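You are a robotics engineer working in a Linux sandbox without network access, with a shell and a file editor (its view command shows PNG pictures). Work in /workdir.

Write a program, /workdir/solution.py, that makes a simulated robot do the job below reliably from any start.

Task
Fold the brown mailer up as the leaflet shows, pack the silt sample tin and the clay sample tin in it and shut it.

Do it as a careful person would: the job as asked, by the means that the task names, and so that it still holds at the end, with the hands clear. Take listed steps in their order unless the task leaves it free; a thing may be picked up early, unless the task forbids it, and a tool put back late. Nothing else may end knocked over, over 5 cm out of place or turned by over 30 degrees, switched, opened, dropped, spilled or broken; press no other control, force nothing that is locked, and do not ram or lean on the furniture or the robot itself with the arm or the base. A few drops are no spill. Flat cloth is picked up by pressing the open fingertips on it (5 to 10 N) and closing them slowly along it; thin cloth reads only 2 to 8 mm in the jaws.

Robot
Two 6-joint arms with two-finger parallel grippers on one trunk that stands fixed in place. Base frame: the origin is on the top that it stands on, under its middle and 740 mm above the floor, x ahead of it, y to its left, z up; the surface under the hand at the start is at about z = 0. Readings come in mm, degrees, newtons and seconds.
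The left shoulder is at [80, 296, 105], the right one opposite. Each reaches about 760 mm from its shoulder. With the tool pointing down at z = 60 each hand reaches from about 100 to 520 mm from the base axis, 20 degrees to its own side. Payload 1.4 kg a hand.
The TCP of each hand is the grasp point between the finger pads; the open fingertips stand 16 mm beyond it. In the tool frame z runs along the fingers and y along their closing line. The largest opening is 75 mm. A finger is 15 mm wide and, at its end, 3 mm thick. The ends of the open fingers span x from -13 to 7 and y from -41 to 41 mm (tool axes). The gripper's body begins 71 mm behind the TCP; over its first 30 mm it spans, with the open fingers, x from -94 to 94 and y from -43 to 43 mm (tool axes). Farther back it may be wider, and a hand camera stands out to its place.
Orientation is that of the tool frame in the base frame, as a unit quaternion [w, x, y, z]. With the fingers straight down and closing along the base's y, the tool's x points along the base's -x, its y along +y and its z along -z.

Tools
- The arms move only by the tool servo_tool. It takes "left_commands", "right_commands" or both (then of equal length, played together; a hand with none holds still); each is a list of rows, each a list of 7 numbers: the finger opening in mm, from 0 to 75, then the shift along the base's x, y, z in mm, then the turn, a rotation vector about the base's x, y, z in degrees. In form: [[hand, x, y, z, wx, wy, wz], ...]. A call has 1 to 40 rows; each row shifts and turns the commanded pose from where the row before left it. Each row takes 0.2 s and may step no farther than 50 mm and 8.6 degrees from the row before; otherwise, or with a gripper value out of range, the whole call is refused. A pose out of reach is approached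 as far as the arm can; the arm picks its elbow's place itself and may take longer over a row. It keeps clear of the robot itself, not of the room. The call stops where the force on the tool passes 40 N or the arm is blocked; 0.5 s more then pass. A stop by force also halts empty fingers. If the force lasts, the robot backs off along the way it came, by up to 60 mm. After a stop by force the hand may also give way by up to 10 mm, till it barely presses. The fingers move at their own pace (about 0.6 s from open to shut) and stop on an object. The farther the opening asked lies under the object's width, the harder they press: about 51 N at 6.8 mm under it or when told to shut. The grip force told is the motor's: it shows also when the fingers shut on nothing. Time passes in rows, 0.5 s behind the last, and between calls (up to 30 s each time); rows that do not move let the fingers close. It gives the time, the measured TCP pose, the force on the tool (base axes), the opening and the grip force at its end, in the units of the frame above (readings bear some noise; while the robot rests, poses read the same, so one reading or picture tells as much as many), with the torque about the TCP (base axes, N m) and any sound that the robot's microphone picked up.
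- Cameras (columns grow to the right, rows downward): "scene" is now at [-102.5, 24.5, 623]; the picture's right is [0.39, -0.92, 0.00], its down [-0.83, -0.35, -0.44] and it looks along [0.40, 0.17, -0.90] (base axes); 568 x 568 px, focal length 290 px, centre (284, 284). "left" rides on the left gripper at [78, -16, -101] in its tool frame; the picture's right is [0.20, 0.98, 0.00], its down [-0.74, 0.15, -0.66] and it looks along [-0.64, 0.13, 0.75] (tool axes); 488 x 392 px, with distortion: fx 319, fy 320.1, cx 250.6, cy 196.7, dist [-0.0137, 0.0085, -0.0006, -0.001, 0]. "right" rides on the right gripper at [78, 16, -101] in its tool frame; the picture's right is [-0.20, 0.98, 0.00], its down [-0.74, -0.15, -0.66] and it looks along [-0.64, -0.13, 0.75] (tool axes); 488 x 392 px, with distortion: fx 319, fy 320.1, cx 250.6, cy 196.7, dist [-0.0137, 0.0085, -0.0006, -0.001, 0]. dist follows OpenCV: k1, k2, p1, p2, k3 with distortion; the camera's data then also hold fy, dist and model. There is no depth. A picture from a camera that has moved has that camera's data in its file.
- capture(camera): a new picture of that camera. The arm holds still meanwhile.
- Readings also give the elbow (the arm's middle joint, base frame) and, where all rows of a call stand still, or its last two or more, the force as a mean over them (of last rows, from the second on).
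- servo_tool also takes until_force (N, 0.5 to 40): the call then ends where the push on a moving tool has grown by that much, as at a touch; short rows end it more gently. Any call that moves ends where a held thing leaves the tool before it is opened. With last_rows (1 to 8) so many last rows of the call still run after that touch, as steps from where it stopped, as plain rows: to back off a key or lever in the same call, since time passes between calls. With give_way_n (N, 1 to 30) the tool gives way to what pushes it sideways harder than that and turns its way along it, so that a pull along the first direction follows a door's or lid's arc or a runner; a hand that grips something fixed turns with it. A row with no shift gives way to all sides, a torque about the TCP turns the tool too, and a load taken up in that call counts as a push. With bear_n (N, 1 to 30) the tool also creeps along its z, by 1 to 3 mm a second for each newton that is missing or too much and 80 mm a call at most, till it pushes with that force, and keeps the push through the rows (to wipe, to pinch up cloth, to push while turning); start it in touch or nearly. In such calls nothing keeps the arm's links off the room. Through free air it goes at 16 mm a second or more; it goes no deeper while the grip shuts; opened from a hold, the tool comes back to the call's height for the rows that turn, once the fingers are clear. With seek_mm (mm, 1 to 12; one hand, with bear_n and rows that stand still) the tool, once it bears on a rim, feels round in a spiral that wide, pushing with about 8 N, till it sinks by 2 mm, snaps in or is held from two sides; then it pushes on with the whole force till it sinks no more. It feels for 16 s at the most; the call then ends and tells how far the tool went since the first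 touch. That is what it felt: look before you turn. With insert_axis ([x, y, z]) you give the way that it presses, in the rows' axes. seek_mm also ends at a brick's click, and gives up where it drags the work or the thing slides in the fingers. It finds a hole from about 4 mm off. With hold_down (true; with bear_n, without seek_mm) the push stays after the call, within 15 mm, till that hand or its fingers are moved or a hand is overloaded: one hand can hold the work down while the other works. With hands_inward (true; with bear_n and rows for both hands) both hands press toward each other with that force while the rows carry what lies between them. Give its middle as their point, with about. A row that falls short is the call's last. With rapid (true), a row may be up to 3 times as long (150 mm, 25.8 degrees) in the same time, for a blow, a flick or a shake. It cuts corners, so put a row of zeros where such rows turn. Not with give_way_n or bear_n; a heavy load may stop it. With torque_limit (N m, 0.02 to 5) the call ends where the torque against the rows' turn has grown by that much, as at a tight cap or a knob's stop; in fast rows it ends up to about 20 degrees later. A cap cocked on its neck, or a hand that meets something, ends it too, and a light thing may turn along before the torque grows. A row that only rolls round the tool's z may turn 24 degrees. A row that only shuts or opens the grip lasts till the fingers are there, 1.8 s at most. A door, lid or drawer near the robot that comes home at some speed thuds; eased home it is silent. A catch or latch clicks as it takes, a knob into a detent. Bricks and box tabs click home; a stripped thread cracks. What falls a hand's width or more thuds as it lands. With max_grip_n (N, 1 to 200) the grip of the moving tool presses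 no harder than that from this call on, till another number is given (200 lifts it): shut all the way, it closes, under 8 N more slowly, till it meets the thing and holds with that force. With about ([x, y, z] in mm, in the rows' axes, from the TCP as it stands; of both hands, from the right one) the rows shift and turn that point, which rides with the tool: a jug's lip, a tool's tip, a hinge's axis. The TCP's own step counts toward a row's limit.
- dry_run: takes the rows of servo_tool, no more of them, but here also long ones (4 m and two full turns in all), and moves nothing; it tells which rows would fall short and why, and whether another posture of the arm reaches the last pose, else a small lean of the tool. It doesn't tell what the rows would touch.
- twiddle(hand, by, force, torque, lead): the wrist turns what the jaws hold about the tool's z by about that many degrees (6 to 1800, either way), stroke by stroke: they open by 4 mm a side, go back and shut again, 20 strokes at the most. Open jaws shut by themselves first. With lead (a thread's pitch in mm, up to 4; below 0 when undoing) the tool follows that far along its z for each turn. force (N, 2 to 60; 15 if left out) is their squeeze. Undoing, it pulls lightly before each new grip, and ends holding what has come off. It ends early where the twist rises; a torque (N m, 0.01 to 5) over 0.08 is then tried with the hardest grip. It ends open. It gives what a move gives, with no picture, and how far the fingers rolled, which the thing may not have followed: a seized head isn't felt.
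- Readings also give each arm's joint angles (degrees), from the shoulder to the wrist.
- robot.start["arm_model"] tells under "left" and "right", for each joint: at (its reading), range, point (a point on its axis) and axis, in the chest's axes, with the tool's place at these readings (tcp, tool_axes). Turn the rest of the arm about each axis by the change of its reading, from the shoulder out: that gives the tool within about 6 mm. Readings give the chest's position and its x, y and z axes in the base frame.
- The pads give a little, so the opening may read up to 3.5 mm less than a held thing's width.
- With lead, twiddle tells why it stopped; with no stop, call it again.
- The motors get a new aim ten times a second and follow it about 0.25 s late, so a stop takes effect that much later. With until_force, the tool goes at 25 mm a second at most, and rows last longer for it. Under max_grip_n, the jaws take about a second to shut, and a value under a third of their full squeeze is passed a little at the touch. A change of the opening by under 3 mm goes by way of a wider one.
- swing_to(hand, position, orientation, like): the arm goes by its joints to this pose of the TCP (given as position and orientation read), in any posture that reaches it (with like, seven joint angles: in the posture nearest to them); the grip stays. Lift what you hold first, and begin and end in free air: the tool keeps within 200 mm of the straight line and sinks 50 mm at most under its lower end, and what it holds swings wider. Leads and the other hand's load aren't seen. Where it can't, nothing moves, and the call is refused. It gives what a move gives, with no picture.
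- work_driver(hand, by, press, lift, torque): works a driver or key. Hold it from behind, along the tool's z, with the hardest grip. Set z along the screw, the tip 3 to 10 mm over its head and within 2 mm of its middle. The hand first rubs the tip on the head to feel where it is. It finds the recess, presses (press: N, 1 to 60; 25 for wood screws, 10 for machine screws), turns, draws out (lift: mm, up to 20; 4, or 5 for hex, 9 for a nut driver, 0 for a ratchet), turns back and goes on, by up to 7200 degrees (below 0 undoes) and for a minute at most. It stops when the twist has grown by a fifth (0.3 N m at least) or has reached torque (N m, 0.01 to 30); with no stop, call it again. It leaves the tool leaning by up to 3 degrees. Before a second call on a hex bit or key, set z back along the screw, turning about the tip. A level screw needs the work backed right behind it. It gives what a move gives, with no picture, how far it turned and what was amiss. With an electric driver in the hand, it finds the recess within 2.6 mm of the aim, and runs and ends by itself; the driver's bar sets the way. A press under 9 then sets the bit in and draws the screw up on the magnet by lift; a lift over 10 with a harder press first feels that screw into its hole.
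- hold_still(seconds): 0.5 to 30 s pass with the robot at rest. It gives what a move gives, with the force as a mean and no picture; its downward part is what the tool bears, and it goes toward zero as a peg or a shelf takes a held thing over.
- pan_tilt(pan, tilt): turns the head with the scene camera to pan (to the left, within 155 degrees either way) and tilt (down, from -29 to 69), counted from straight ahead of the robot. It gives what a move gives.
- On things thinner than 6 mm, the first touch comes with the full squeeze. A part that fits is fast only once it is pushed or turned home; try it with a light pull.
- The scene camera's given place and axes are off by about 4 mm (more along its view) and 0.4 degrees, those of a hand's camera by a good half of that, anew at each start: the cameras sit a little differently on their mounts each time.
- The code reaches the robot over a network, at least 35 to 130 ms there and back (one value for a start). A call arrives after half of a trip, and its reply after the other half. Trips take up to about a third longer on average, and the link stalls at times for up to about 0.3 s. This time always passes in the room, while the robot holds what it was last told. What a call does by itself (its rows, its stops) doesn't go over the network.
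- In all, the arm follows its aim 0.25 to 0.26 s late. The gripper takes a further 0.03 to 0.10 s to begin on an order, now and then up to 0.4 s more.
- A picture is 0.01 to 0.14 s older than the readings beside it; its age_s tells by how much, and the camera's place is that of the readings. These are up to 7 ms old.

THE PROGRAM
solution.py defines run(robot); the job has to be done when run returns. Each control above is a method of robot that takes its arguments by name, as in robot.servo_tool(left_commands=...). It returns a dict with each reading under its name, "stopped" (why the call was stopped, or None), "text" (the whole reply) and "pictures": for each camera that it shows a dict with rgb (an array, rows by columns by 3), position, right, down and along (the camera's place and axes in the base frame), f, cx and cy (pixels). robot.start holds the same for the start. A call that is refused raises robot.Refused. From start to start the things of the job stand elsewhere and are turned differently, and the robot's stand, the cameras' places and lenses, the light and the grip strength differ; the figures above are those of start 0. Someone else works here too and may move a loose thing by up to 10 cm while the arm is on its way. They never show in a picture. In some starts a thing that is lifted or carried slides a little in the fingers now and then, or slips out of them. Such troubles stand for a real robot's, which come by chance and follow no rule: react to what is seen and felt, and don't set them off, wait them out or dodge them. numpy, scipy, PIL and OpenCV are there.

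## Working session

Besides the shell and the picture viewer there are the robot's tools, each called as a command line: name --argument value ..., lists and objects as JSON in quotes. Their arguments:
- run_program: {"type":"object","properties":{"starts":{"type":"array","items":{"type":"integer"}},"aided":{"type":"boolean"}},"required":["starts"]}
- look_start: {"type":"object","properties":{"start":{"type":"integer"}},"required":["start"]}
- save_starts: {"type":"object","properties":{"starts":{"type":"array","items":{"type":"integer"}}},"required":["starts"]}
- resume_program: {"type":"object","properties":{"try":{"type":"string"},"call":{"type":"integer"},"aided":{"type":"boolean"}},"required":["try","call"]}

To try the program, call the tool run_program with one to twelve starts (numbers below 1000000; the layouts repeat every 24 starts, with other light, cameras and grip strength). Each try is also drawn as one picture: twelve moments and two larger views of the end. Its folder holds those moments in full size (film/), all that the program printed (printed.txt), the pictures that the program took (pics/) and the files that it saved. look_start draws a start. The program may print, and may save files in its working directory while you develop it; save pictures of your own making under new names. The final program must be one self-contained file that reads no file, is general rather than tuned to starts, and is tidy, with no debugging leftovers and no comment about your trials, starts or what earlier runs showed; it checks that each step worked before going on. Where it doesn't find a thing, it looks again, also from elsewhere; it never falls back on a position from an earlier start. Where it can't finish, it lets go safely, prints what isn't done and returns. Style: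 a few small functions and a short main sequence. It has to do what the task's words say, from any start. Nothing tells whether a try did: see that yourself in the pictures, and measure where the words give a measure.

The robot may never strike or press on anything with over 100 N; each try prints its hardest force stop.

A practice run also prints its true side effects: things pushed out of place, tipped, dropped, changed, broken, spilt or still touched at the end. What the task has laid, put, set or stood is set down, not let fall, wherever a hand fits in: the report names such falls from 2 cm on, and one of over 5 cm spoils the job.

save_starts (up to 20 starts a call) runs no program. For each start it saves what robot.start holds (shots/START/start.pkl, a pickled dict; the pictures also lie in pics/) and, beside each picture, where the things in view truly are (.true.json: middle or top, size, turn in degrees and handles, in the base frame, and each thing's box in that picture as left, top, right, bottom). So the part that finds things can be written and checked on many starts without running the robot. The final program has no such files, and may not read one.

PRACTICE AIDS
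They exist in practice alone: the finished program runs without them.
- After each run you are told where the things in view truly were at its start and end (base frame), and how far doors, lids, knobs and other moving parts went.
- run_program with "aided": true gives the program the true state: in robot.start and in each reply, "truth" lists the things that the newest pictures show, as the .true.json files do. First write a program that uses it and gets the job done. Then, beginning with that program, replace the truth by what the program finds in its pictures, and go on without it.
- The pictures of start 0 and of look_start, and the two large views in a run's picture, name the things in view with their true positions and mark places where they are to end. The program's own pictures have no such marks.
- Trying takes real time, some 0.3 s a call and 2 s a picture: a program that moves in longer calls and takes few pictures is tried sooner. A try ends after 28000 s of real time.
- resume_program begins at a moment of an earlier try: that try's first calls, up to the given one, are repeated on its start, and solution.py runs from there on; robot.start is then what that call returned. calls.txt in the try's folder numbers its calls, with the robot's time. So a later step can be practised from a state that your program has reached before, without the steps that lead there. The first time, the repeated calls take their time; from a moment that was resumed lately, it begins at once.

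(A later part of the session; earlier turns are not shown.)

```bash
cd /workdir; cat runs/062_start18/printed.txt | cut -c1-140 | head -32; echo; cat runs/073_start18/printed.txt | cut -c1-130
```

```text
  MOCK transit left 182 [ 20.  236.2  -3.8 136.7] 2
183 gap 2.5 l [-40.9 -56.5  28.7] F [ 1.9  0.1 -5.2]  bw=90 fw=90 rfe=-25 row=0 @155,10,2 -90 t0
186  l [-42.7 -52.   26.5] F [  0.3  -0.7 -10.9]  bw=89 fw=90 rfe=-25 row=0 @167,16,2 -89 t0
188  r [126.3  47.7  21.5] F [-2.3 -2.6 -3.5]  bw=89 fw=90 rbe=19 rfe=-25 riw=0 row=0 rwt=-0 @167,15,2 -89 t0
189 rbe:50 r [115.8  28.   23.3] F [-17.   -5.8 -14.2]  bw=89 fw=90 rbe=47 rfe=-25 riw=0 row=0 rwt=-0 @167,15,2 -89 t0
190 rbe:95 r [87.1 17.3 26.6] F [-21.6  -5.  -15.6]  bw=87 fw=90 rbe=91 rfe=-25 riw=0 row=0 rwt=-0 @167,15,2 -89 t0
191  r [87.1 17.2 26.5] F [-21.1  -5.  -15.4]  bw=87 fw=90 rbe=91 rfe=-25 riw=0 row=0 rwt=-0 @167,15,2 -89 t0
192  r [143.6  33.3  52.8] F [-4.3 -2.3 -5.4]  bw=87 fw=90 rbe=48 rfe=-25 riw=0 row=0 rwt=-0 @167,15,2 -89 t0
195  r [90.1 14.4 28.9] F [-3.7  3.3 -1.4]  bw=91 fw=90 rbe=94 rfe=-25 riw=0 row=0 rwt=-0 @167,15,2 -89 t0
196 rbe:125 r [69.2 21.3 29.5] F [-4.9  4.2 -3. ]  bw=84 fw=90 rbe=120 rfe=-25 riw=0 row=0 rwt=-0 @167,15,2 -89 t0
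197 rbe:158 r [53.1 38.8 30.9] F [-8.2  7.4 -8.9]  bw=75 fw=90 rbe=152 rfe=-25 riw=0 row=0 rwt=-0 @167,15,2 -89 t0
198  r [52.6 39.  31.3] F [-8.2  7.4 -8.8]  bw=75 fw=90 rbe=153 rfe=-25 riw=0 row=0 rwt=-0 @167,15,2 -89 t0
199  r [125.5  18.   58.6] F [-0.5  1.3  1.3]  bw=76 fw=90 rbe=91 rfe=-25 riw=0 row=0 rwt=-0 @167,15,2 -89 t0
  bw=76 fw=90 lbe=-21 lfe=-25 lwt=-1 rbe=91 rfe=-25 rlw=22 @167,15,2 -89 t0
202  r [103.7 -23.9  36.2] F [-3.4  1.  -0.2]  bw=76 fw=90 rbe=91 rfe=62 riw=0 row=0 rwt=-0 @167,15,2 -89 t0
203 rfe:115 r [ 76.  -21.7  35.4] F [0.1 0.2 5.8]  bw=76 fw=90 rbe=91 rfe=120 riw=0 row=0 rwt=-0 @167,15,2 -89 t0
204 rfe:155 r [ 55.5 -41.8  36.1] F [-0.9  0.5  2. ]  bw=76 fw=90 rbe=91 rfe=171 riw=0 row=0 rwt=-0 @167,15,2 -89 t0
205  r [ 55.5 -41.9  35.9] F [-0.5  0.5  2.5]  bw=76 fw=90 rbe=91 rfe=170 riw=0 row=0 rwt=-0 @167,15,2 -89 t0
206  r [127.3 -22.4  65.2] F [-1.7 -0.5  0.6]  bw=76 fw=90 rbe=91 rfe=102 riw=0 row=0 rwt=-0 @167,14,2 -89 t0
  bw=76 fw=90 lbe=-21 lfe=-25 liw=1 lwt=-1 rbe=91 rfe=102 rlw=22 @167,14,2 -89 t0
209  r [80.2 56.4 45.4] F [-3.2 -5.1 -7.5]  bw=93 fw=91 rbe=91 rfe=102 riw=0 row=0 rwt=-0 @167,14,3 -89 t1
210  r [151.2  79.8  58.7] F [-2.7 -2.1 -5.5]  bw=91 fw=90 rbe=91 rfe=102 riw=0 row=0 rwt=-0 @167,14,2 -89 t0
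  bw=91 lbe=-21 liw=1 llw=22 lwt=-1 rbe=91 rlw=22 tf=14 @167,14,2 -89 t0
216 gap 2.2 r [ 27.8 -59.   27.7] F [-0.4  2.   3. ]  bw=89 fw=92 rbe=91 rfe=102 riw=0 row=0 rwt=-0 @159,14,2 -89 t0
219  r [ 28.4 -51.7  28.3] F [ 0.3  2.4 -5.7]  bw=88 fw=92 rbe=91 rfe=102 riw=0 row=0 rwt=-0 @217,1,2 -62 t0
220 roll 21 r [ 41.3 -54.   46.5] F [-1.   0.3  0.9]  bw=88 fw=91 rbe=91 rfe=102 riw=0 row=19 rwt=-0 @218,-4,31 -62 t19
221 roll 41 r [ 63.1 -54.8  60.5] F [-1.2  0.9 -2.2]  bw=88 fw=91 rbe=90 rfe=101 riw=0 row=40 rwt=0 @226,-21,58 -62 t40
222 roll 62 r [ 84.6 -55.8  66.9] F [-4.1  1.1 -7. ]  bw=87 fw=91 rbe=90 rfe=101 riw=0 row=61 rwt=0 @238,-43,78 -61 t61
225  r [ 28.7 -56.   28.5] F [-1.7  1.2 -1.9]  bw=87 fw=92 rbe=90 rfe=101 riw=0 row=32 rwt=0 @215,-2,2 -62 t0
230 gap 2.5 l [-41.1 -56.3  28.1] F [ 0.6 -0.3 -1.1]  bw=87 fw=90 rfe=101 riw=0 row=31 rwt=0 @212,-4,2 -61 t0
  bw=87 fw=91 lbe=-21 lfe=-25 liw=1 llw=22 lwt=-1 rfe=101 row=31 @212,-4,2 -61 t0

361 45.4 l [-272.1  -68.9   88.7] F [-0.5  0.5  3.7]  bw=88 fw=91 llw=-3 l=0 rlw=-6 tf=14 @216,7,2 -116 t0
364  l [28.8 -3.9 10.5] F [-0.5  0.7 -3. ]  bw=88 fw=91 llw=-3 l=0 rlw=-6 tf=14 @216,7,2 -116 t0
368 45.2 r [336.9 295.9  88. ] F [-0.3  0.3  4.8]  bw=88 fw=91 llw=-3 l=0 rlw=-6 tf=14 @216,7,2 -116 t0
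371  r [-29.3  -2.8  11.8] F [ 0.5  0.  -5.3]  bw=88 fw=91 llw=-3 l=0 rlw=-6 tf=14 @216,7,1 -116 t0
375 gap 2.5 l [-40.7 -56.7  28.2] F [-0.   0.2 -1.4]  bw=88 fw=91 llw=-3 l=0 rlw=-6 tf=14 @213,9,2 -115 t0
378  l [-41.7 -51.9  26.6] F [-0.2  0.2 -9.3]  bw=88 fw=91 l=0 rlw=-6 tf=14 @211,46,2 -86 t0
380 gap 2.1 r [ 54.   53.9 186. ] F [ 0.2 -0.4  0.3]  bw=88 fw=91 l=2 rlw=-6 tf=0 @211,46,2 -86 t0
381  r [ 52.7  45.6 152.9] F [4.4 0.3 0.7]  bw=88 fw=91 l=-3 rlw=-6 tf=112 @213,47,2 -85 t0
382  r [ 52.8  45.6 152.9] F [3.9 0.4 0.7]  bw=88 fw=91 l=-2 rlw=-6 tf=112 @213,47,2 -85 t0
383  r [ 53.9  39.8 171.5] F [-4.2  2.4 -0.6]  bw=88 fw=91 l=1 rlw=-6 tf=66 @213,46,2 -85 t0
384  r [114.2  44.  171.5] F [-21.1   5.4  -5.2]  bw=88 fw=91 l=1 rlw=-6 tf=66 @213,46,2 -85 t0
386  r [ 89.3  43.2 106.2] F [-4.  -0.7 -0. ]  bw=91 fw=91 l=5 rlw=71 tf=66 @212,46,2 -86 t1
387  r [ 51.8  41.5 106. ] F [-2.8  1.1  0.3]  bw=91 fw=91 l=-2 rlw=141 tf=66 @213,46,2 -85 t0
389  r [ 50.3  48.3 105.8] F [-3.1  0.6  0.1]  bw=91 fw=91 l=-2 rlw=163 tf=65 @213,46,2 -85 t0
390  r [124.9  34.9 120.5] F [-4.6 -0.6 -2.6]  bw=91 fw=91 l=-1 rlw=96 tf=65 @213,46,2 -85 t0
395 gap 2.3 r [ 41.4 -57.   28.5] F [-1.5 -0.1 -3.6]  bw=91 fw=91 l=-1 rlw=96 tf=65 @209,46,2 -85 t0
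398  r [ 42.8 -52.5  27.4] F [ -0.8   0.3 -13. ]  bw=91 fw=91 llw=-3 l=-1 tf=65 @212,-44,2 -94 t0
400  l [-89.2  43.1 105.1] F [ 0.3 -0.4  2.5]  bw=91 fw=91 llw=69 l=5 tf=65 @212,-44,2 -94 t0
401  l [-50.7  41.6 105.8] F [0.5 1.6 1.4]  bw=91 fw=91 llw=142 l=-2 tf=65 @212,-44,2 -94 t0
403  l [-48.8  48.7 106.2] F [0.1 0.9 1.4]  bw=91 fw=91 llw=163 l=-2 tf=65 @212,-44,2 -94 t0
404  l [-125.    34.   119.4] F [ 4.1 -0.7 -2.2]  bw=91 fw=91 llw=97 l=-1 tf=65 @212,-44,2 -94 t0
  bw=91 fw=91 liw=99 llw=97 lwt=80 l=-1 tf=65 @212,-44,2 -94 t0
408  r [  0.5  12.8 133. ] F [-1.3  0.5 -5.7]  bw=91 fw=91 llw=96 l=19 tf=134 @212,-43,2 -94 t0
409  r [ -2.4 -27.1  71.5] F [ 1.3  0.7 -3.3]  bw=91 fw=91 llw=96 l=72 tf=136 @212,-44,2 -94 t0
410  r [  1.6 -47.4  63.5] F [ 0.1 -3.2 -0.9]  bw=91 fw=91 llw=96 l=74 tf=102 @212,-45,2 -94 t0
411  r [  2.4 -55.5  48.6] F [-0.2 -1.2 -5.1]  bw=91 fw=89 llw=96 l=91 tf=88 @212,-45,2 -94 t0
412  r [  2.4 -55.8  48.2] F [-0.3 -1.3 -4.4]  bw=91 fw=89 llw=96 l=91 tf=88 @212,-45,2 -94 t0
413 l:90 tf:90 r [  1.4 -55.9  56.9] F [-0.2 -0.8  2. ]  bw=91 fw=89 llw=96 l=91 tf=89 @212,-45,2 -94 t0
414 l:90 tf:90 r [  1.1 -55.2 118.6] F [ 0.1 -1.6  3.8]  bw=91 fw=89 llw=96 l=91 tf=89 @212,-45,2 -94 t0
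415  r [  0.8 -55.2 119. ] F [ 0.2 -1.4  2.7]  bw=91 fw=89 llw=96 l=91 tf=89 @212,-45,2 -94 t0
  fw=89 liw=99 lwt=80 l=91 riw=98 rwt=81
```

```bash
cd /workdir; ls -la . src dev; wc -l src/* dev/*.py; cat dev/build.py
```

```text
.:
total 36
drwxr-xr-x  8 agent agent 4096 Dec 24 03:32 .
drwxr-xr-x 22 root  root  4096 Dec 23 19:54 ..
drwxr-xr-x  3 agent agent 4096 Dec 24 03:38 dev
drwxr-xr-x  2 agent agent 4096 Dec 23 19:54 pics
drwxr-xr-x 74 agent agent 4096 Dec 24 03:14 runs
drwxr-xr-x 26 agent agent 4096 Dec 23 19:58 shots
-rw-r--r--  1 agent agent  695 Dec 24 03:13 solution.py
drwxr-xr-x  2 agent agent 4096 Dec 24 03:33 src
drwxr-xr-x  3 agent agent 4096 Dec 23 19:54 start0

dev:
total 164
drwxr-xr-x 3 agent agent  4096 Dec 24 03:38 .
drwxr-xr-x 8 agent agent  4096 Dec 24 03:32 ..
drwxr-xr-x 2 agent agent  4096 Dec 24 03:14 __pycache__
-rw-r--r-- 1 agent agent   276 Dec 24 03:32 build.py
-rw-r--r-- 1 agent agent  1469 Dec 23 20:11 cal.py
-rw-r--r-- 1 agent agent  1926 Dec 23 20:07 cam.py
-rw-r--r-- 1 agent agent  2673 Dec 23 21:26 card.py
-rw-r--r-- 1 agent agent  1726 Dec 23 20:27 coll.pkl
-rw-r--r-- 1 agent agent  4567 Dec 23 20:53 coll.py
-rw-r--r-- 1 agent agent 40730 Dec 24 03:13 design.py
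-rw-r--r-- 1 agent agent  2552 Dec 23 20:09 errfit.py
-rw-r--r-- 1 agent agent 10283 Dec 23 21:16 exp.py
-rw-r--r-- 1 agent agent  3420 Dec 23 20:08 flat.py
-rw-r--r-- 1 agent agent   453 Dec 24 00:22 hist.py
-rw-r--r-- 1 agent agent  2096 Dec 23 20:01 kin.py
-rw-r--r-- 1 agent agent  5549 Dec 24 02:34 lib.py
-rw-r--r-- 1 agent agent  2681 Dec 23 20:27 mock.py
-rw-r--r-- 1 agent agent  1465 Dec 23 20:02 mont.py
-rw-r--r-- 1 agent agent  2091 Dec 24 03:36 off.py
-rw-r--r-- 1 agent agent  1777 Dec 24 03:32 t1.py
-rw-r--r-- 1 agent agent  1335 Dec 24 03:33 t2.py
-rw-r--r-- 1 agent agent   890 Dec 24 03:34 t3.py
-rw-r--r-- 1 agent agent  1396 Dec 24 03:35 t4.py
-rw-r--r-- 1 agent agent  1040 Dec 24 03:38 t5.py
-rw-r--r-- 1 agent agent  1404 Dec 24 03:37 t6.py
-rw-r--r-- 1 agent agent   533 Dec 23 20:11 th18.pkl
-rw-r--r-- 1 agent agent  1199 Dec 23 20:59 topmap.py

src:
total 40
drwxr-xr-x 2 agent agent  4096 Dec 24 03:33 .
drwxr-xr-x 8 agent agent  4096 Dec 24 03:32 ..
-rw-r--r-- 1 agent agent  7041 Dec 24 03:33 a_geometry.py
-rw-r--r-- 1 agent agent  4246 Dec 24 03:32 b_things.py
-rw-r--r-- 1 agent agent 13307 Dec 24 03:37 c_vision.py
   185 src/a_geometry.py
    92 src/b_things.py
   249 src/c_vision.py
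     4 dev/build.py
    28 dev/cal.py
    31 dev/cam.py
    42 dev/card.py
    54 dev/coll.py
   459 dev/design.py
    33 dev/errfit.py
   171 dev/exp.py
    52 dev/flat.py
     7 dev/hist.py
    43 dev/kin.py
    92 dev/lib.py
    41 dev/mock.py
    21 dev/mont.py
    29 dev/off.py
    23 dev/t1.py
    19 dev/t2.py
    13 dev/t3.py
    23 dev/t4.py
    15 dev/t5.py
    21 dev/t6.py
    15 dev/topmap.py
  1762 total
import glob,sys,types
def source(upto='z'): return ''.join(open(f).read() for f in sorted(glob.glob('/workdir/src/?_*.py')) if f.split('/')[-1][0]<=upto)
def load(upto='z'):
    open('/tmp/prog.py','w').write(source(upto)); sys.path.insert(0,'/tmp'); import prog; return prog
```

```bash
cd /workdir; cat src/a_geometry.py src/b_things.py
```

```text
"""Folds the brown mailer as its leaflet shows, packs the two sample tins in it and shuts it.

Units are mm, degrees and newtons. The mailer's own frame has its origin under the middle of the base panel, u towards
the right side wall, v towards the lid and z up. Strokes are written in that frame for the right hand and are
mirrored for the left.
"""
from dataclasses import dataclass, replace

import cv2
import numpy as np
from scipy.ndimage import map_coordinates
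from scipy.optimize import least_squares
from scipy.spatial.transform import Rotation

X, Y, Z = np.eye(3)
SIDE = {'left': 1, 'right': -1}
OTHER = {'left': 'right', 'right': 'left'}


class Trouble(Exception):
    """A step did not work."""


# ---------------------------------------------------------------- geometry

def vec(*values):
    return np.array(values, float)


def norm(v):
    return np.linalg.norm(v, axis=-1)


def heading(degrees):
    a = np.radians(degrees)
    return np.stack([np.cos(a), np.sin(a), 0 * a], -1)


def bearing(v):
    return np.degrees(np.arctan2(v[..., 1], v[..., 0]))


def wrap(degrees):
    return (degrees + 180) % 360 - 180


def rot(axis, degrees):
    a, k = np.radians(degrees)[..., None, None], np.cross(np.eye(3), axis)
    return np.eye(3) + np.sin(a) * k + (1 - np.cos(a)) * (k @ k)


def from_rotvec(degrees):
    return Rotation.from_rotvec(degrees, degrees=True).as_matrix()


def to_rotvec(R):
    return Rotation.from_matrix(R).as_rotvec(degrees=True)


def apply(R, v):
    return (R @ v[..., None])[..., 0]


def aim(azimuth, lean, roll):
    """Tool axes with the wrist leaning towards the azimuth; the camera is at azimuth + roll."""
    return rot(Z, azimuth) @ rot(Y, lean) @ rot(Z, roll) @ np.diag([1., -1, -1])


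@dataclass
class Frame:
    p: np.ndarray
    R: np.ndarray

    def out(self, points):
        return points @ self.R.T + self.p

    def into(self, points):
        return (points - self.p) @ self.R

    def __matmul__(self, inner):
        return Frame(self.out(inner.p), self.R @ inner.R)

    def inverse(self):
        return Frame(-self.p @ self.R, self.R.T)


def nudged(values):
    """The frame of a shift and a rotation vector."""
    return Frame(values[:3], from_rotvec(values[3:6]))


# ---------------------------------------------------------------- the arms' shape

LINKS = np.array([(20, 0, 41), (0, 0, 264), (-60, 0, 245), (0, 0, 73.5), (0, 0, 0), (44.2, 0, 166.5)])
LIMITS = np.array([(-148, -88, 2, -88, 2, -118), (173, 118, 175, 88, 178, 118)], float)
STIFFNESS = vec(250, 330, 330, 17, 17, 9)  # of the joints, N m per radian
MASSES = ((1, (0, 0, 132), 1.4), (2, (-30, 0, 122), 1.0), (3, (0, 0, 37), .45), (5, (0, 0, 20), .4),
          (5, (10, 0, 90), .7))
TIP = vec(1, 0, 14.2)  # between the fingertips, from the TCP

# Balls that cover the robot: link (6: from the TCP), middle as on the left arm, radius.
BALLS = np.array(
    [(0, 0, 0, 0, 45), (0, 12, 0, 38, 54)] + [(1, 0, 0, z, 38) for z in (50, 100, 150, 200)] + [(1, 0, 0, 264, 50)]
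    + [(2, -50, 0, 10, 42)] + [(2, -60, 0, z, 33) for z in (60, 110, 160, 205)]
    + [(3, 0, 0, 0, 47), (3, -20, 0, 36, 37), (3, -64, 0, 70, 38), (4, 0, 0, -8, 32), (4, 0, 0, 30, 30)]
    + [(6, -44, 0, -102, 30)] + [(6, x, y, -72, 17) for x in (-80, -45, -10) for y in (-28, 0, 28)]
    + [(6, 85, -17, -109, 19), (6, 55, -13, -108, 11), (6, 30, -10, -108, 11), (6, 5, -8, -108, 11)], float)
FINGER_BALLS = np.array([(1, 1, 11, 6), (-3, 2, 1, 9), (-3, 4, -14, 10), (-19, 4, -13, 9), (-5, 7, -33, 12),
                         (-28, 7, -31, 12), (-7, 11, -51, 14), (-42, 11, -49, 14)], float)
BALL_LINK = np.r_[BALLS[:, 0], [6] * 2 * len(FINGER_BALLS)].astype(int)
BALL_RADIUS = np.r_[BALLS[:, 4], FINGER_BALLS[:, 3], FINGER_BALLS[:, 3]]
MAST = np.array([(-9, 0, 28, 54), (-14, 0, 84, 39)] + [(8 - z * .27, 0, z, 25) for z in range(125, 600, 35)], float)


def arm_base(hand):
    return vec(60, 300 * SIDE[hand], 0)


def chain(hand, q):
    """Places of the six joints and the TCP, the links' axes and the joints' axes, for any array of postures."""
    s, q = SIDE[hand], np.asarray(q, float) - [0, 0, 0, 0, 90, 0]
    local = np.array([-s * Z, Y, Y, Y, -s * X, -s * Z])
    R = [rot(local[0], q[..., 0])]
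    for j in range(1, 6):
        R.append(R[-1] @ rot(local[j], q[..., j]))
    R = np.stack(R, -3)
    steps = apply(R, LINKS)
    points = arm_base(hand) + 64 * Z + np.cumsum(np.insert(steps, 0, 0, axis=-2), -2)
    return points, R, apply(R, local)


def tool_frame(hand, q):
    points, R, _ = chain(hand, q)
    return Frame(points[..., 6, :], R[..., 5, :, :])


def posture(hand, p, R):
    """Joint angles that put the TCP at p with axes R, and how many degrees they keep from the limits."""
    s, upper, fore = SIDE[hand], norm(LINKS[1]), norm(LINKS[2])
    wrist = p - R @ LINKS[5] - arm_base(hand)
    yaw = bearing(wrist)
    R = rot(Z, -yaw) @ R
    bend = np.degrees(np.arcsin(np.clip(-R[..., 1, 2], -1, 1)))
    pitch = (np.degrees(np.arctan2(R[..., 0, 2], R[..., 2, 2])) + 45) % 360 - 45
    roll = bearing((rot(X, -bend) @ rot(Y, -pitch) @ R)[..., 0])
    r = norm(wrist[..., :2]) - 20 - 73.5 * np.sin(np.radians(pitch))
    z = wrist[..., 2] - 105 - 73.5 * np.cos(np.radians(pitch))
    stretch = (r * r + z * z - upper ** 2 - fore ** 2) / (2 * upper * fore)
    knee = np.arccos(np.clip(stretch, -1, 1))
    shoulder = np.degrees(np.arctan2(r, z) - np.arctan2(fore * np.sin(knee), upper + fore * np.cos(knee)))
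    elbow = np.degrees(knee + np.arctan2(60, 245))
    q = np.stack([-s * yaw, shoulder, elbow, pitch - shoulder - elbow, 90 - s * bend, -s * roll], -1)
    return q, np.minimum(np.minimum(q - LIMITS[0], LIMITS[1] - q).min(-1), (.97 - stretch) * 200)


def ball_centres(hand, q, gap):
    points, R, _ = chain(hand, q)
    finger = FINGER_BALLS[:, :3] + Y * gap / 2
    local = np.r_[BALLS[:, 1:4], finger, finger * [1, -1, 1]] * [1, SIDE[hand], 1]
    return points[..., BALL_LINK, :] + apply(R[..., np.minimum(BALL_LINK, 5), :, :], local)


def weight_torques(hand, q):
    points, R, axes = chain(hand, q)
    torques = np.zeros(np.shape(q))
    for link, middle, mass in MASSES:
        lever = (points[..., link, :] + R[..., link, :, :] @ middle)[..., None, :] - points[..., :6, :]
        torques += (np.cross(lever, -Z * mass * 9.81e-3) * axes).sum(-1) * (np.arange(6) <= link)
    return torques


# An arm's errors: joint offsets (6), sag per N m (4), shift and tilt of its base (5), its camera's mount (6).
ARM_ERROR_MEAN = np.r_[[0] * 6, .1, .1, .6, .6, [0] * 11]
ARM_ERROR_SPREAD = np.r_[[3] * 6, .1, .1, .3, .5, 8, 8, 8, 1, 1, 2, 2, 2, .3, .3, .3]
HEAD_ERROR_SPREAD = vec(3, 3, 5, .4, .4, .4)


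def true_tool(hand, reading, errors):
    """Where the tool truly is when it reads so."""
    q = posture(hand, reading.p, reading.R)[0]
    tool = tool_frame(hand, q + errors[:6] + np.r_[0, errors[6:10], 0] * weight_torques(hand, q))
    base = nudged(np.r_[arm_base(hand) + errors[10:13], errors[13:15], 0])
    return Frame(base.out(tool.p - arm_base(hand)), base.R @ tool.R)


# ---------------------------------------------------------------- the things' shapes

CARD = 3
TIN_RADIUS, TIN_HEIGHT = 23.5, 23
LEAFLET_LEAN = 26.8
SHEET = Frame(vec(0, 0, 0), rot(X, 90 - LEAFLET_LEAN))  # the printed face, from the middle of its foot


def cut_out():
    """The panels: parent, a point of the crease, the bearing from the crease outwards, outline."""
    def box(u0, u1, v0, v1):
        return [(u0, v0), (u1, v0), (u1, v1), (u0, v1)]
    flap = [(72, 213.6), (72, 236), (69, 250), (62, 258), (52, 262)]
    ear = [(85, 56), (130, 56), (133, 60), (133, 90), (109, 105), (85, 106.5)]
    wing = [(77, 109.5), (85, 112), (95, 119), (108, 134), (120, 152), (120, 186), (77, 205)]
    panels = {'base': (None, (0, 0), 0, box(-88.3, 88.3, -54, 54)),
              'front': ('base', (0, -54), -90, box(-85, 85, -108.5, -54)),
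              'back': ('base', (0, 54), 90, box(-85, 85, 54, 108.9)),
              'lid': ('back', (0, 108.9), 90, box(-77, 77, 108.9, 213.6)),
              'flap': ('lid', (0, 213.6), 90, flap + [(-u, v) for u, v in flap[::-1]])}
    for hand, s in SIDE.items():
        for name, parent, u, outline in (
                ('front ear', 'front', 85, np.multiply(ear, [1, -1])), ('back ear', 'back', 85, ear),
                ('wing', 'lid', 77, wing), ('wall', 'base', 88.3, box(88.3, 143.3, -54.3, 54.3)),
                ('rim', f'{hand} wall', 143.3, box(143.3, 150.2, -50.5, 50.5)),
                ('lining', f'{hand} rim', 150.2, [(150.2, -50.5), (202, -48), (202, 48), (150.2, 50.5)])):
            panels[f'{hand} {name}'] = (parent, (-s * u, 0), 90 + 90 * s, np.multiply(outline, [-s, 1]))
    return {name: (parent, vec(*crease, CARD / 2), np.cross(heading(out), Z), np.insert(vec(*outline), 2, 0, axis=1))
            for name, (parent, crease, out, outline) in panels.items()}


PANELS = cut_out()


def edge_samples(step=4):
    """Points along all the panels' edges, the edges' directions there, and the panels' numbers."""
    rows = []
    for number, (*_, outline) in enumerate(PANELS.values()):
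        for a, b in zip(outline, np.roll(outline, -1, 0)):
            n = round(norm(b - a) / step)
            rows += [(*(a + (b - a) * (k + .5) / n), *((b - a) / norm(b - a)), number) for k in range(n)]
    rows = np.array(rows)
    return rows[:, :3], rows[:, 3:6], rows[:, 6].astype(int)


EDGE_POINT, EDGE_ALONG, EDGE_PANEL = edge_samples()


class Mailer:
    """The mailer in one state: x, y, z, pitch, roll, yaw and each panel's angle at its crease; 0 if left out."""

    def __init__(self, state):
        self.state = state
        self.frame = Frame(vec(self['x'], self['y'], self['z']),
                           rot(Z, self['yaw']) @ rot(X, self['pitch']) @ rot(Y, self['roll']))
        self.panels = {}
        for name, (parent, crease, axis, _) in PANELS.items():
            R = rot(axis, self[name])
            self.panels[name] = self.panels.get(parent, self.frame) @ Frame(crease - R @ crease, R)

    def __getitem__(self, name):
        return self.state.get(name, 0.)

    def but(self, changes):
        return Mailer({**self.state, **changes})

    def place(self, points, panels):
        """Where points of the flat blank are now."""
        frames = self.panels.values()
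        return apply(np.array([f.R for f in frames])[panels], points) + np.array([f.p for f in frames])[panels]

    def solids(self):
        """The corners of each panel's two faces."""
        return [self.panels[name].out(np.array([outline, outline + Z * CARD])) for name, (*_, outline) in PANELS.items()]

    def distance(self, points):
        return np.min([box_distance(self.panels[name].into(points), outline.min(0), outline.max(0) + Z * CARD)
                       for name, (*_, outline) in PANELS.items()], 0)


def box_distance(points, low, high):
    return norm(points - np.clip(points, low, high))


def leaflet_distance(leaflet, points):
    """From the wedge that holds the sheet and its prop."""
    local = leaflet.into(points)
    beyond = np.stack([np.abs(local[..., 0]) - 210, local[..., 1] - 193, local[..., 2] - 265,
                       SHEET.into(local)[..., 2]], -1)
    return np.where(beyond.max(-1) > 0, norm(np.maximum(beyond, 0)), beyond.max(-1))
```

```bash
cd /workdir; cat src/c_vision.py
```

```text
# ---------------------------------------------------------------- pictures

class Picture:
    """A white-balanced, undistorted picture, its camera's frame and which of its pixels show more than the robot."""

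    def __init__(self, data):
        self.K = np.array([(data['f'], 0, data['cx']), (0, data.get('fy', data['f']), data['cy']), (0, 0, 1)])
        self.camera = Frame(vec(*data['position']), np.column_stack([data[k] for k in ('right', 'down', 'along')]))
        rgb = data['rgb'].astype(np.float32)
        if 'dist' in data:
            rgb = cv2.undistort(rgb, self.K, np.array(data['dist']))
        smooth = cv2.blur(rgb, (5, 5)).reshape(-1, 3)
        pale = smooth[smooth.max(1) < 252]
        pale = pale[pale[:, 2] >= np.percentile(pale[:, 2], 90)]
        self.rgb = rgb = cv2.GaussianBlur(rgb, (0, 0), .7) / np.median(pale, 0)
        self.warmth = rgb[..., 0] - rgb[..., 2]
        self.brown = np.clip((self.warmth / (rgb.sum(2) + .15) - .075) * 25, -1, 1)
        self.clear = cv2.erode((rgb.sum(2) > 0).astype(np.float32), np.ones((5, 5)), borderValue=0)

    def project(self, points, camera=None):
        local = (camera or self.camera).into(points) @ self.K.T
        return local[..., :2] / np.maximum(local[..., 2:], 1)

    def rays(self, pixels):
        rays = np.insert(pixels, 2, 1, axis=-1) @ (self.camera.R @ np.linalg.inv(self.K)).T
        return rays / norm(rays)[..., None]

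    def on_plane(self, pixels, z):
        rays = self.rays(pixels)
        return self.camera.p + rays * (z - self.camera.p[2]) / np.minimum(rays[..., 2:], -1e-3)

    @staticmethod
    def sample(layer, pixels):
        return map_coordinates(layer, [pixels[..., 1], pixels[..., 0]], order=1)

    def hide(self, balls, leaflet=None, step=4):
        """Marks what lies behind these balls or on the leaflet as not seen."""
        height, width = self.clear.shape
        rays = self.rays(np.dstack(np.meshgrid(np.arange(1.5, width, step), np.arange(1.5, height, step))))
        offsets = balls[:, :3] - self.camera.p
        apart = norm(offsets) > balls[:, 3] + 15
        hidden = (rays @ offsets[apart].T > np.sqrt(norm(offsets[apart]) ** 2 - balls[apart, 3] ** 2)).any(2)
        if leaflet:
            sheet = leaflet @ SHEET
            eye, towards = sheet.into(self.camera.p), rays @ sheet.R
            depth = -eye[2] / np.where(np.abs(towards[..., 2]) < 1e-6, 1e-6, towards[..., 2])
            spot = eye + towards * depth[..., None]
            hidden |= (depth > 0) & (np.abs(spot[..., 0]) < 205) & (np.abs(spot[..., 1] - 150) < 148)
        self.clear *= cv2.resize((~hidden).astype(np.float32), (width, height), interpolation=cv2.INTER_NEAREST)


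def silhouette(shape, faces):
    """Fills panels given as the pixels of their two faces."""
    mask = np.zeros(shape, np.uint8)
    for corners in faces:
        cv2.fillConvexPoly(mask, cv2.convexHull(np.round(corners.reshape(-1, 2) * 8).astype(np.int32)), 1, shift=3)
    return mask.astype(np.float32)


def agreement(picture, mailer):
    """How many more pixels within the mailer's silhouette are brown than not, and how many are seen."""
    seen = silhouette(picture.clear.shape, [picture.project(s) for s in mailer.solids()]) * picture.clear
    return (seen * picture.brown).sum(), seen.sum()


def search_pose(picture, mailer, reach, turns, cell=3):
    """The mailer shifted by up to reach and turned by one of the turns so that it covers the brown best."""
    size, pad = 300 // cell, reach // cell
    steps = np.arange(-size - pad, size + pad + 1) * cell
    ground = mailer.frame.p * [1, 1, 0] + np.dstack([*np.meshgrid(steps, steps), np.full((len(steps),) * 2, CARD)])
    evidence = picture.sample(picture.brown * picture.clear, picture.project(ground))
    best = None
    for turn in turns:
        shadows = [picture.on_plane(picture.project(s), CARD) - mailer.frame.p
                   for s in mailer.but({'yaw': mailer['yaw'] + turn}).solids()]
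        inside = silhouette((2 * size + 1,) * 2, [s[..., :2] / cell + size for s in shadows])
        template = 1.7 * inside - .7 * cv2.dilate(inside, np.ones((15, 15)))
        _, score, _, (i, j) = cv2.minMaxLoc(cv2.matchTemplate(evidence, template, cv2.TM_CCORR))
        if best is None or score > best[0]:
            best = score, {'x': mailer['x'] + (i - pad) * cell, 'y': mailer['y'] + (j - pad) * cell,
                           'yaw': wrap(mailer['yaw'] + turn)}
    return mailer.but(best[1])


def search_angle(picture, mailer, name, angles):
    """The mailer with this panel at the angle that agrees best; a tie goes to the angle that was expected."""
    tried = [mailer.but({name: angle}) for angle in (mailer[name], *angles)]
    return max(tried, key=lambda m: agreement(picture, m)[0] - .3 * abs(m[name] - mailer[name]))


@dataclass
class Edges:
    """Points of the blank's outline, and the places and directions in which a picture shows them."""
    points: np.ndarray
    panels: np.ndarray
    pixels: np.ndarray
    normals: np.ndarray
    expected: int

    def misses(self, picture, mailer, camera=None):
        return ((picture.project(mailer.place(self.points, self.panels), camera) - self.pixels) * self.normals).sum(1)


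def outline_samples(picture, mailer):
    """The edge points on the silhouette: their numbers, places in the blank, pixels and outward normals."""
    under, over, ahead = (mailer.place(EDGE_POINT + d, EDGE_PANEL) for d in (0, Z * CARD, EDGE_ALONG))
    raised = under[:, 2] > 10
    under, over, ahead = map(picture.project, (under, over, ahead))
    normals = (ahead - under) @ [(0, 1), (-1, 0)] / (norm(ahead - under)[:, None] + 1e-9)
    mask = silhouette(picture.clear.shape, [picture.project(s) for s in mailer.solids()])
    middle, beside = (under + over) / 2, normals * (2.5 + norm(over - under)[:, None] / 2)
    sides = picture.sample(mask, middle - beside) - picture.sample(mask, middle + beside)
    normals *= np.sign(sides)[:, None]
    # Near the table a cut edge lies in shade, so there the brown ends with the face that is turned to the camera.
    facing = np.array([frame.into(picture.camera.p)[2] > 0 for frame in mailer.panels.values()])[EDGE_PANEL]
    top = np.where(raised, ((over - under) * normals).sum(1) > 0, facing)[:, None]
    outer = np.abs(sides) > .7
    return EDGE_PANEL[outer], (EDGE_POINT + top * Z * CARD)[outer], np.where(top, over, under)[outer], normals[outer]


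def match_edges(picture, mailer, width):
    """Looks across the silhouette's outline, by width pixels each way, for the step from brown to not brown."""
    panels, points, pixels, normals = outline_samples(picture, mailer)
    steps = np.arange(-width - 1, width + 1.1, .5)
    across = pixels[:, None] + normals[:, None] * steps[:, None]
    in_view = picture.sample(picture.clear, across).min(1) > .5
    warmth = picture.sample(picture.warmth, across)
    drop = warmth[:, :-4] - warmth[:, 4:]
    row, k = np.arange(len(drop)), drop[:, 1:-1].argmax(1) + 1
    before, peak, after = drop[row, k - 1], drop[row, k], drop[row, k + 1]
    offset = steps[k + 2] + .5 * np.clip(.5 * (before - after) / np.minimum(before - 2 * peak + after, -1e-6), -1, 1)
    pixels = pixels + normals * offset[:, None]
    beyond = 2 + CARD * picture.K[0, 0] / norm(mailer.frame.p - picture.camera.p)
    found = in_view & (peak > .03) & (picture.sample(picture.brown, pixels + normals * beyond) < 0)
    found &= picture.sample(picture.brown, pixels - normals * 2.5) > 0
    return Edges(points[found], panels[found], pixels[found], normals[found], in_view.sum())


def fit_outline(picture, mailer, spreads, widths):
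    """Adjusts the named parts of the mailer's state, each trusted to its spread, to the outline in the picture.

    Gives the mailer, its edges and the share of the outline in view that was found where it should be."""
    def varied(x):
        return mailer.but({name: mailer[name] + spread * k for (name, spread), k in zip(spreads.items(), x)})
    x = np.zeros(len(spreads))
    for width in widths:
        edges = match_edges(picture, varied(x), width)
        x = least_squares(lambda x: np.r_[edges.misses(picture, varied(x)), x], x, loss='soft_l1' if width > 4 else
                          'cauchy', f_scale=max(.6, width / 6), max_nfev=12).x
    fitted = varied(x)
    return fitted, edges, (np.abs(edges.misses(picture, fitted)) < 1.5).sum() / max(edges.expected, 30)


def find_leaflet(picture):
    """The leaflet's frame, from its three by three drawings with white between them; None if it is not seen."""
    def spots(columns, rows):
        return SHEET.out(np.array([(a, b, 0.) for a in columns for b in rows]))
    drawn, blank = spots((-150, -110, -20, 20, 110, 150), (58, 138, 218)), spots((-66, 66), (58, 138, 218))
    blank = np.r_[blank, spots((-130, 0, 130), (8, 270)), spots((-165, -35, 95), (168,)), spots((-200, 200), (58, 138))]
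    points, weights = np.r_[drawn, blank], np.r_[[1] * len(drawn), [-1] * len(blank)]
    ink = np.clip(picture.warmth / (picture.rgb.sum(2) + .15) / .04 - 1, -1, 1)
    evidence = cv2.GaussianBlur(ink * picture.clear, (0, 0), 1.5)

    def best(middle, shifts, turns):
        feet = middle + np.array([(a, b, 0) for a in shifts for b in shifts])
        found = []
        for turn in turns:
            R = rot(Z, turn)
            scores = picture.sample(evidence, picture.project(feet[:, None] + points @ R.T)) @ weights
            scores[(feet - picture.camera.p) @ R[:, 1] < 0] = 0
            found.append((scores.max(), turn, feet[scores.argmax()]))
        return max(found, key=lambda f: f[0])
    _, turn, foot = best(vec(100, 0, 0), np.arange(-540, 541, 15), range(0, 360, 6))
    score, turn, foot = best(foot, np.arange(-18, 19, 3), turn + np.arange(-6, 7))
    return Frame(foot, rot(Z, turn)) if score > 15 else None


def find_tin(picture, colour):
    """The foot of the tin with a red or blue band, and whether its whole width is seen; None if it is not seen."""
    r, g, b = np.moveaxis(picture.rgb, 2, 0)
    tint = (np.minimum(r - 2 * g + b, r - b) if colour == 'red' else b - np.maximum(r, g)) / (r + g + b + .3)
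    count, patches = cv2.connectedComponents((tint > .055).astype(np.uint8))
    found = []
    for label in range(1, count):
        rows, columns = np.nonzero(patches == label)
        strong = tint[rows, columns] > .4 * tint[rows, columns].max()
        rows, columns = rows[strong], columns[strong]
        if len(rows) < 8 or tint[rows, columns].max() < .08 or picture.clear[rows, columns].mean() < .3:
            continue
        band = picture.on_plane(np.c_[columns, rows], 9) * [1, 1, 0]
        away = heading(bearing(band.mean(0) - picture.camera.p))
        across = band @ np.cross(Z, away)
        foot = band.mean(0) + away * TIN_RADIUS * .75
        if 20 < np.ptp(across) < 62 and np.ptp(band @ away) < 90 and min(norm(foot - arm_base(h)) for h in SIDE) < 640:
            found.append((tint[rows, columns].max() * np.ptp(across), foot, np.ptp(across) > 36))
    return max(found, key=lambda f: f[0])[1:] if found else None


# ---------------------------------------------------------------- calibration

@dataclass
class Sighting:
    """The flat blank's edges in one picture, with the camera's and tool's frames as they were read."""
    camera: str
    picture: Picture
    camera_read: Frame
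    tool_read: Frame
    edges: Edges
    lie: int


def true_camera(camera, camera_read, tool_read, errors):
    if camera not in SIDE:
        return camera_read @ nudged(errors[camera])
    mount = tool_read.inverse() @ camera_read
    return true_tool(camera, tool_read, errors[camera]) @ mount @ nudged(errors[camera][15:])


def blank_edges(picture, mailer):
    """The flat blank's edges in a picture whose camera may be some centimetres and degrees off; None if unsure."""
    mailer = search_pose(picture, mailer, 48, range(-8, 9, 2))
    free = {'x': 30, 'y': 30, 'z': 20, 'pitch': 6, 'roll': 6, 'yaw': 6}
    fitted, edges, share = fit_outline(picture, mailer, free, (18, 12, 8, 5, 3, 3))
    good = np.abs(edges.misses(picture, fitted)) < 1.5
    if share > .6 and good.sum() > 40:
        return Edges(edges.points[good], edges.panels[good], edges.pixels[good], edges.normals[good], edges.expected)


def calibrate(sightings, lies):
    """The errors of both arms and of the head's camera that explain the sightings of the blank as it lay."""
    def unpack(x):
        errors = {hand: ARM_ERROR_MEAN + ARM_ERROR_SPREAD * part for hand, part in zip(SIDE, x[:42].reshape(2, -1))}
        errors['scene'] = HEAD_ERROR_SPREAD * x[42:48]
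        return errors, [lie.but({k: lie[k] + 10 * d for k, d in zip(('x', 'y', 'yaw'), part)})
                        for lie, part in zip(lies, x[48:].reshape(-1, 3))]

    def view_misses(x):
        errors, blanks = unpack(x)
        return [s.edges.misses(s.picture, blanks[s.lie], true_camera(s.camera, s.camera_read, s.tool_read, errors))
                / np.sqrt(len(s.edges.pixels)) for s in sightings]
    x = np.zeros(48 + 3 * len(lies))
    while True:
        x = least_squares(lambda x: np.concatenate([x / 2.5, *view_misses(x)]), x, ftol=1e-3).x
        rms = [norm(misses) for misses in view_misses(x)]
        if max(rms) < 3:
            return unpack(x)
        del sightings[int(np.argmax(rms))]
```

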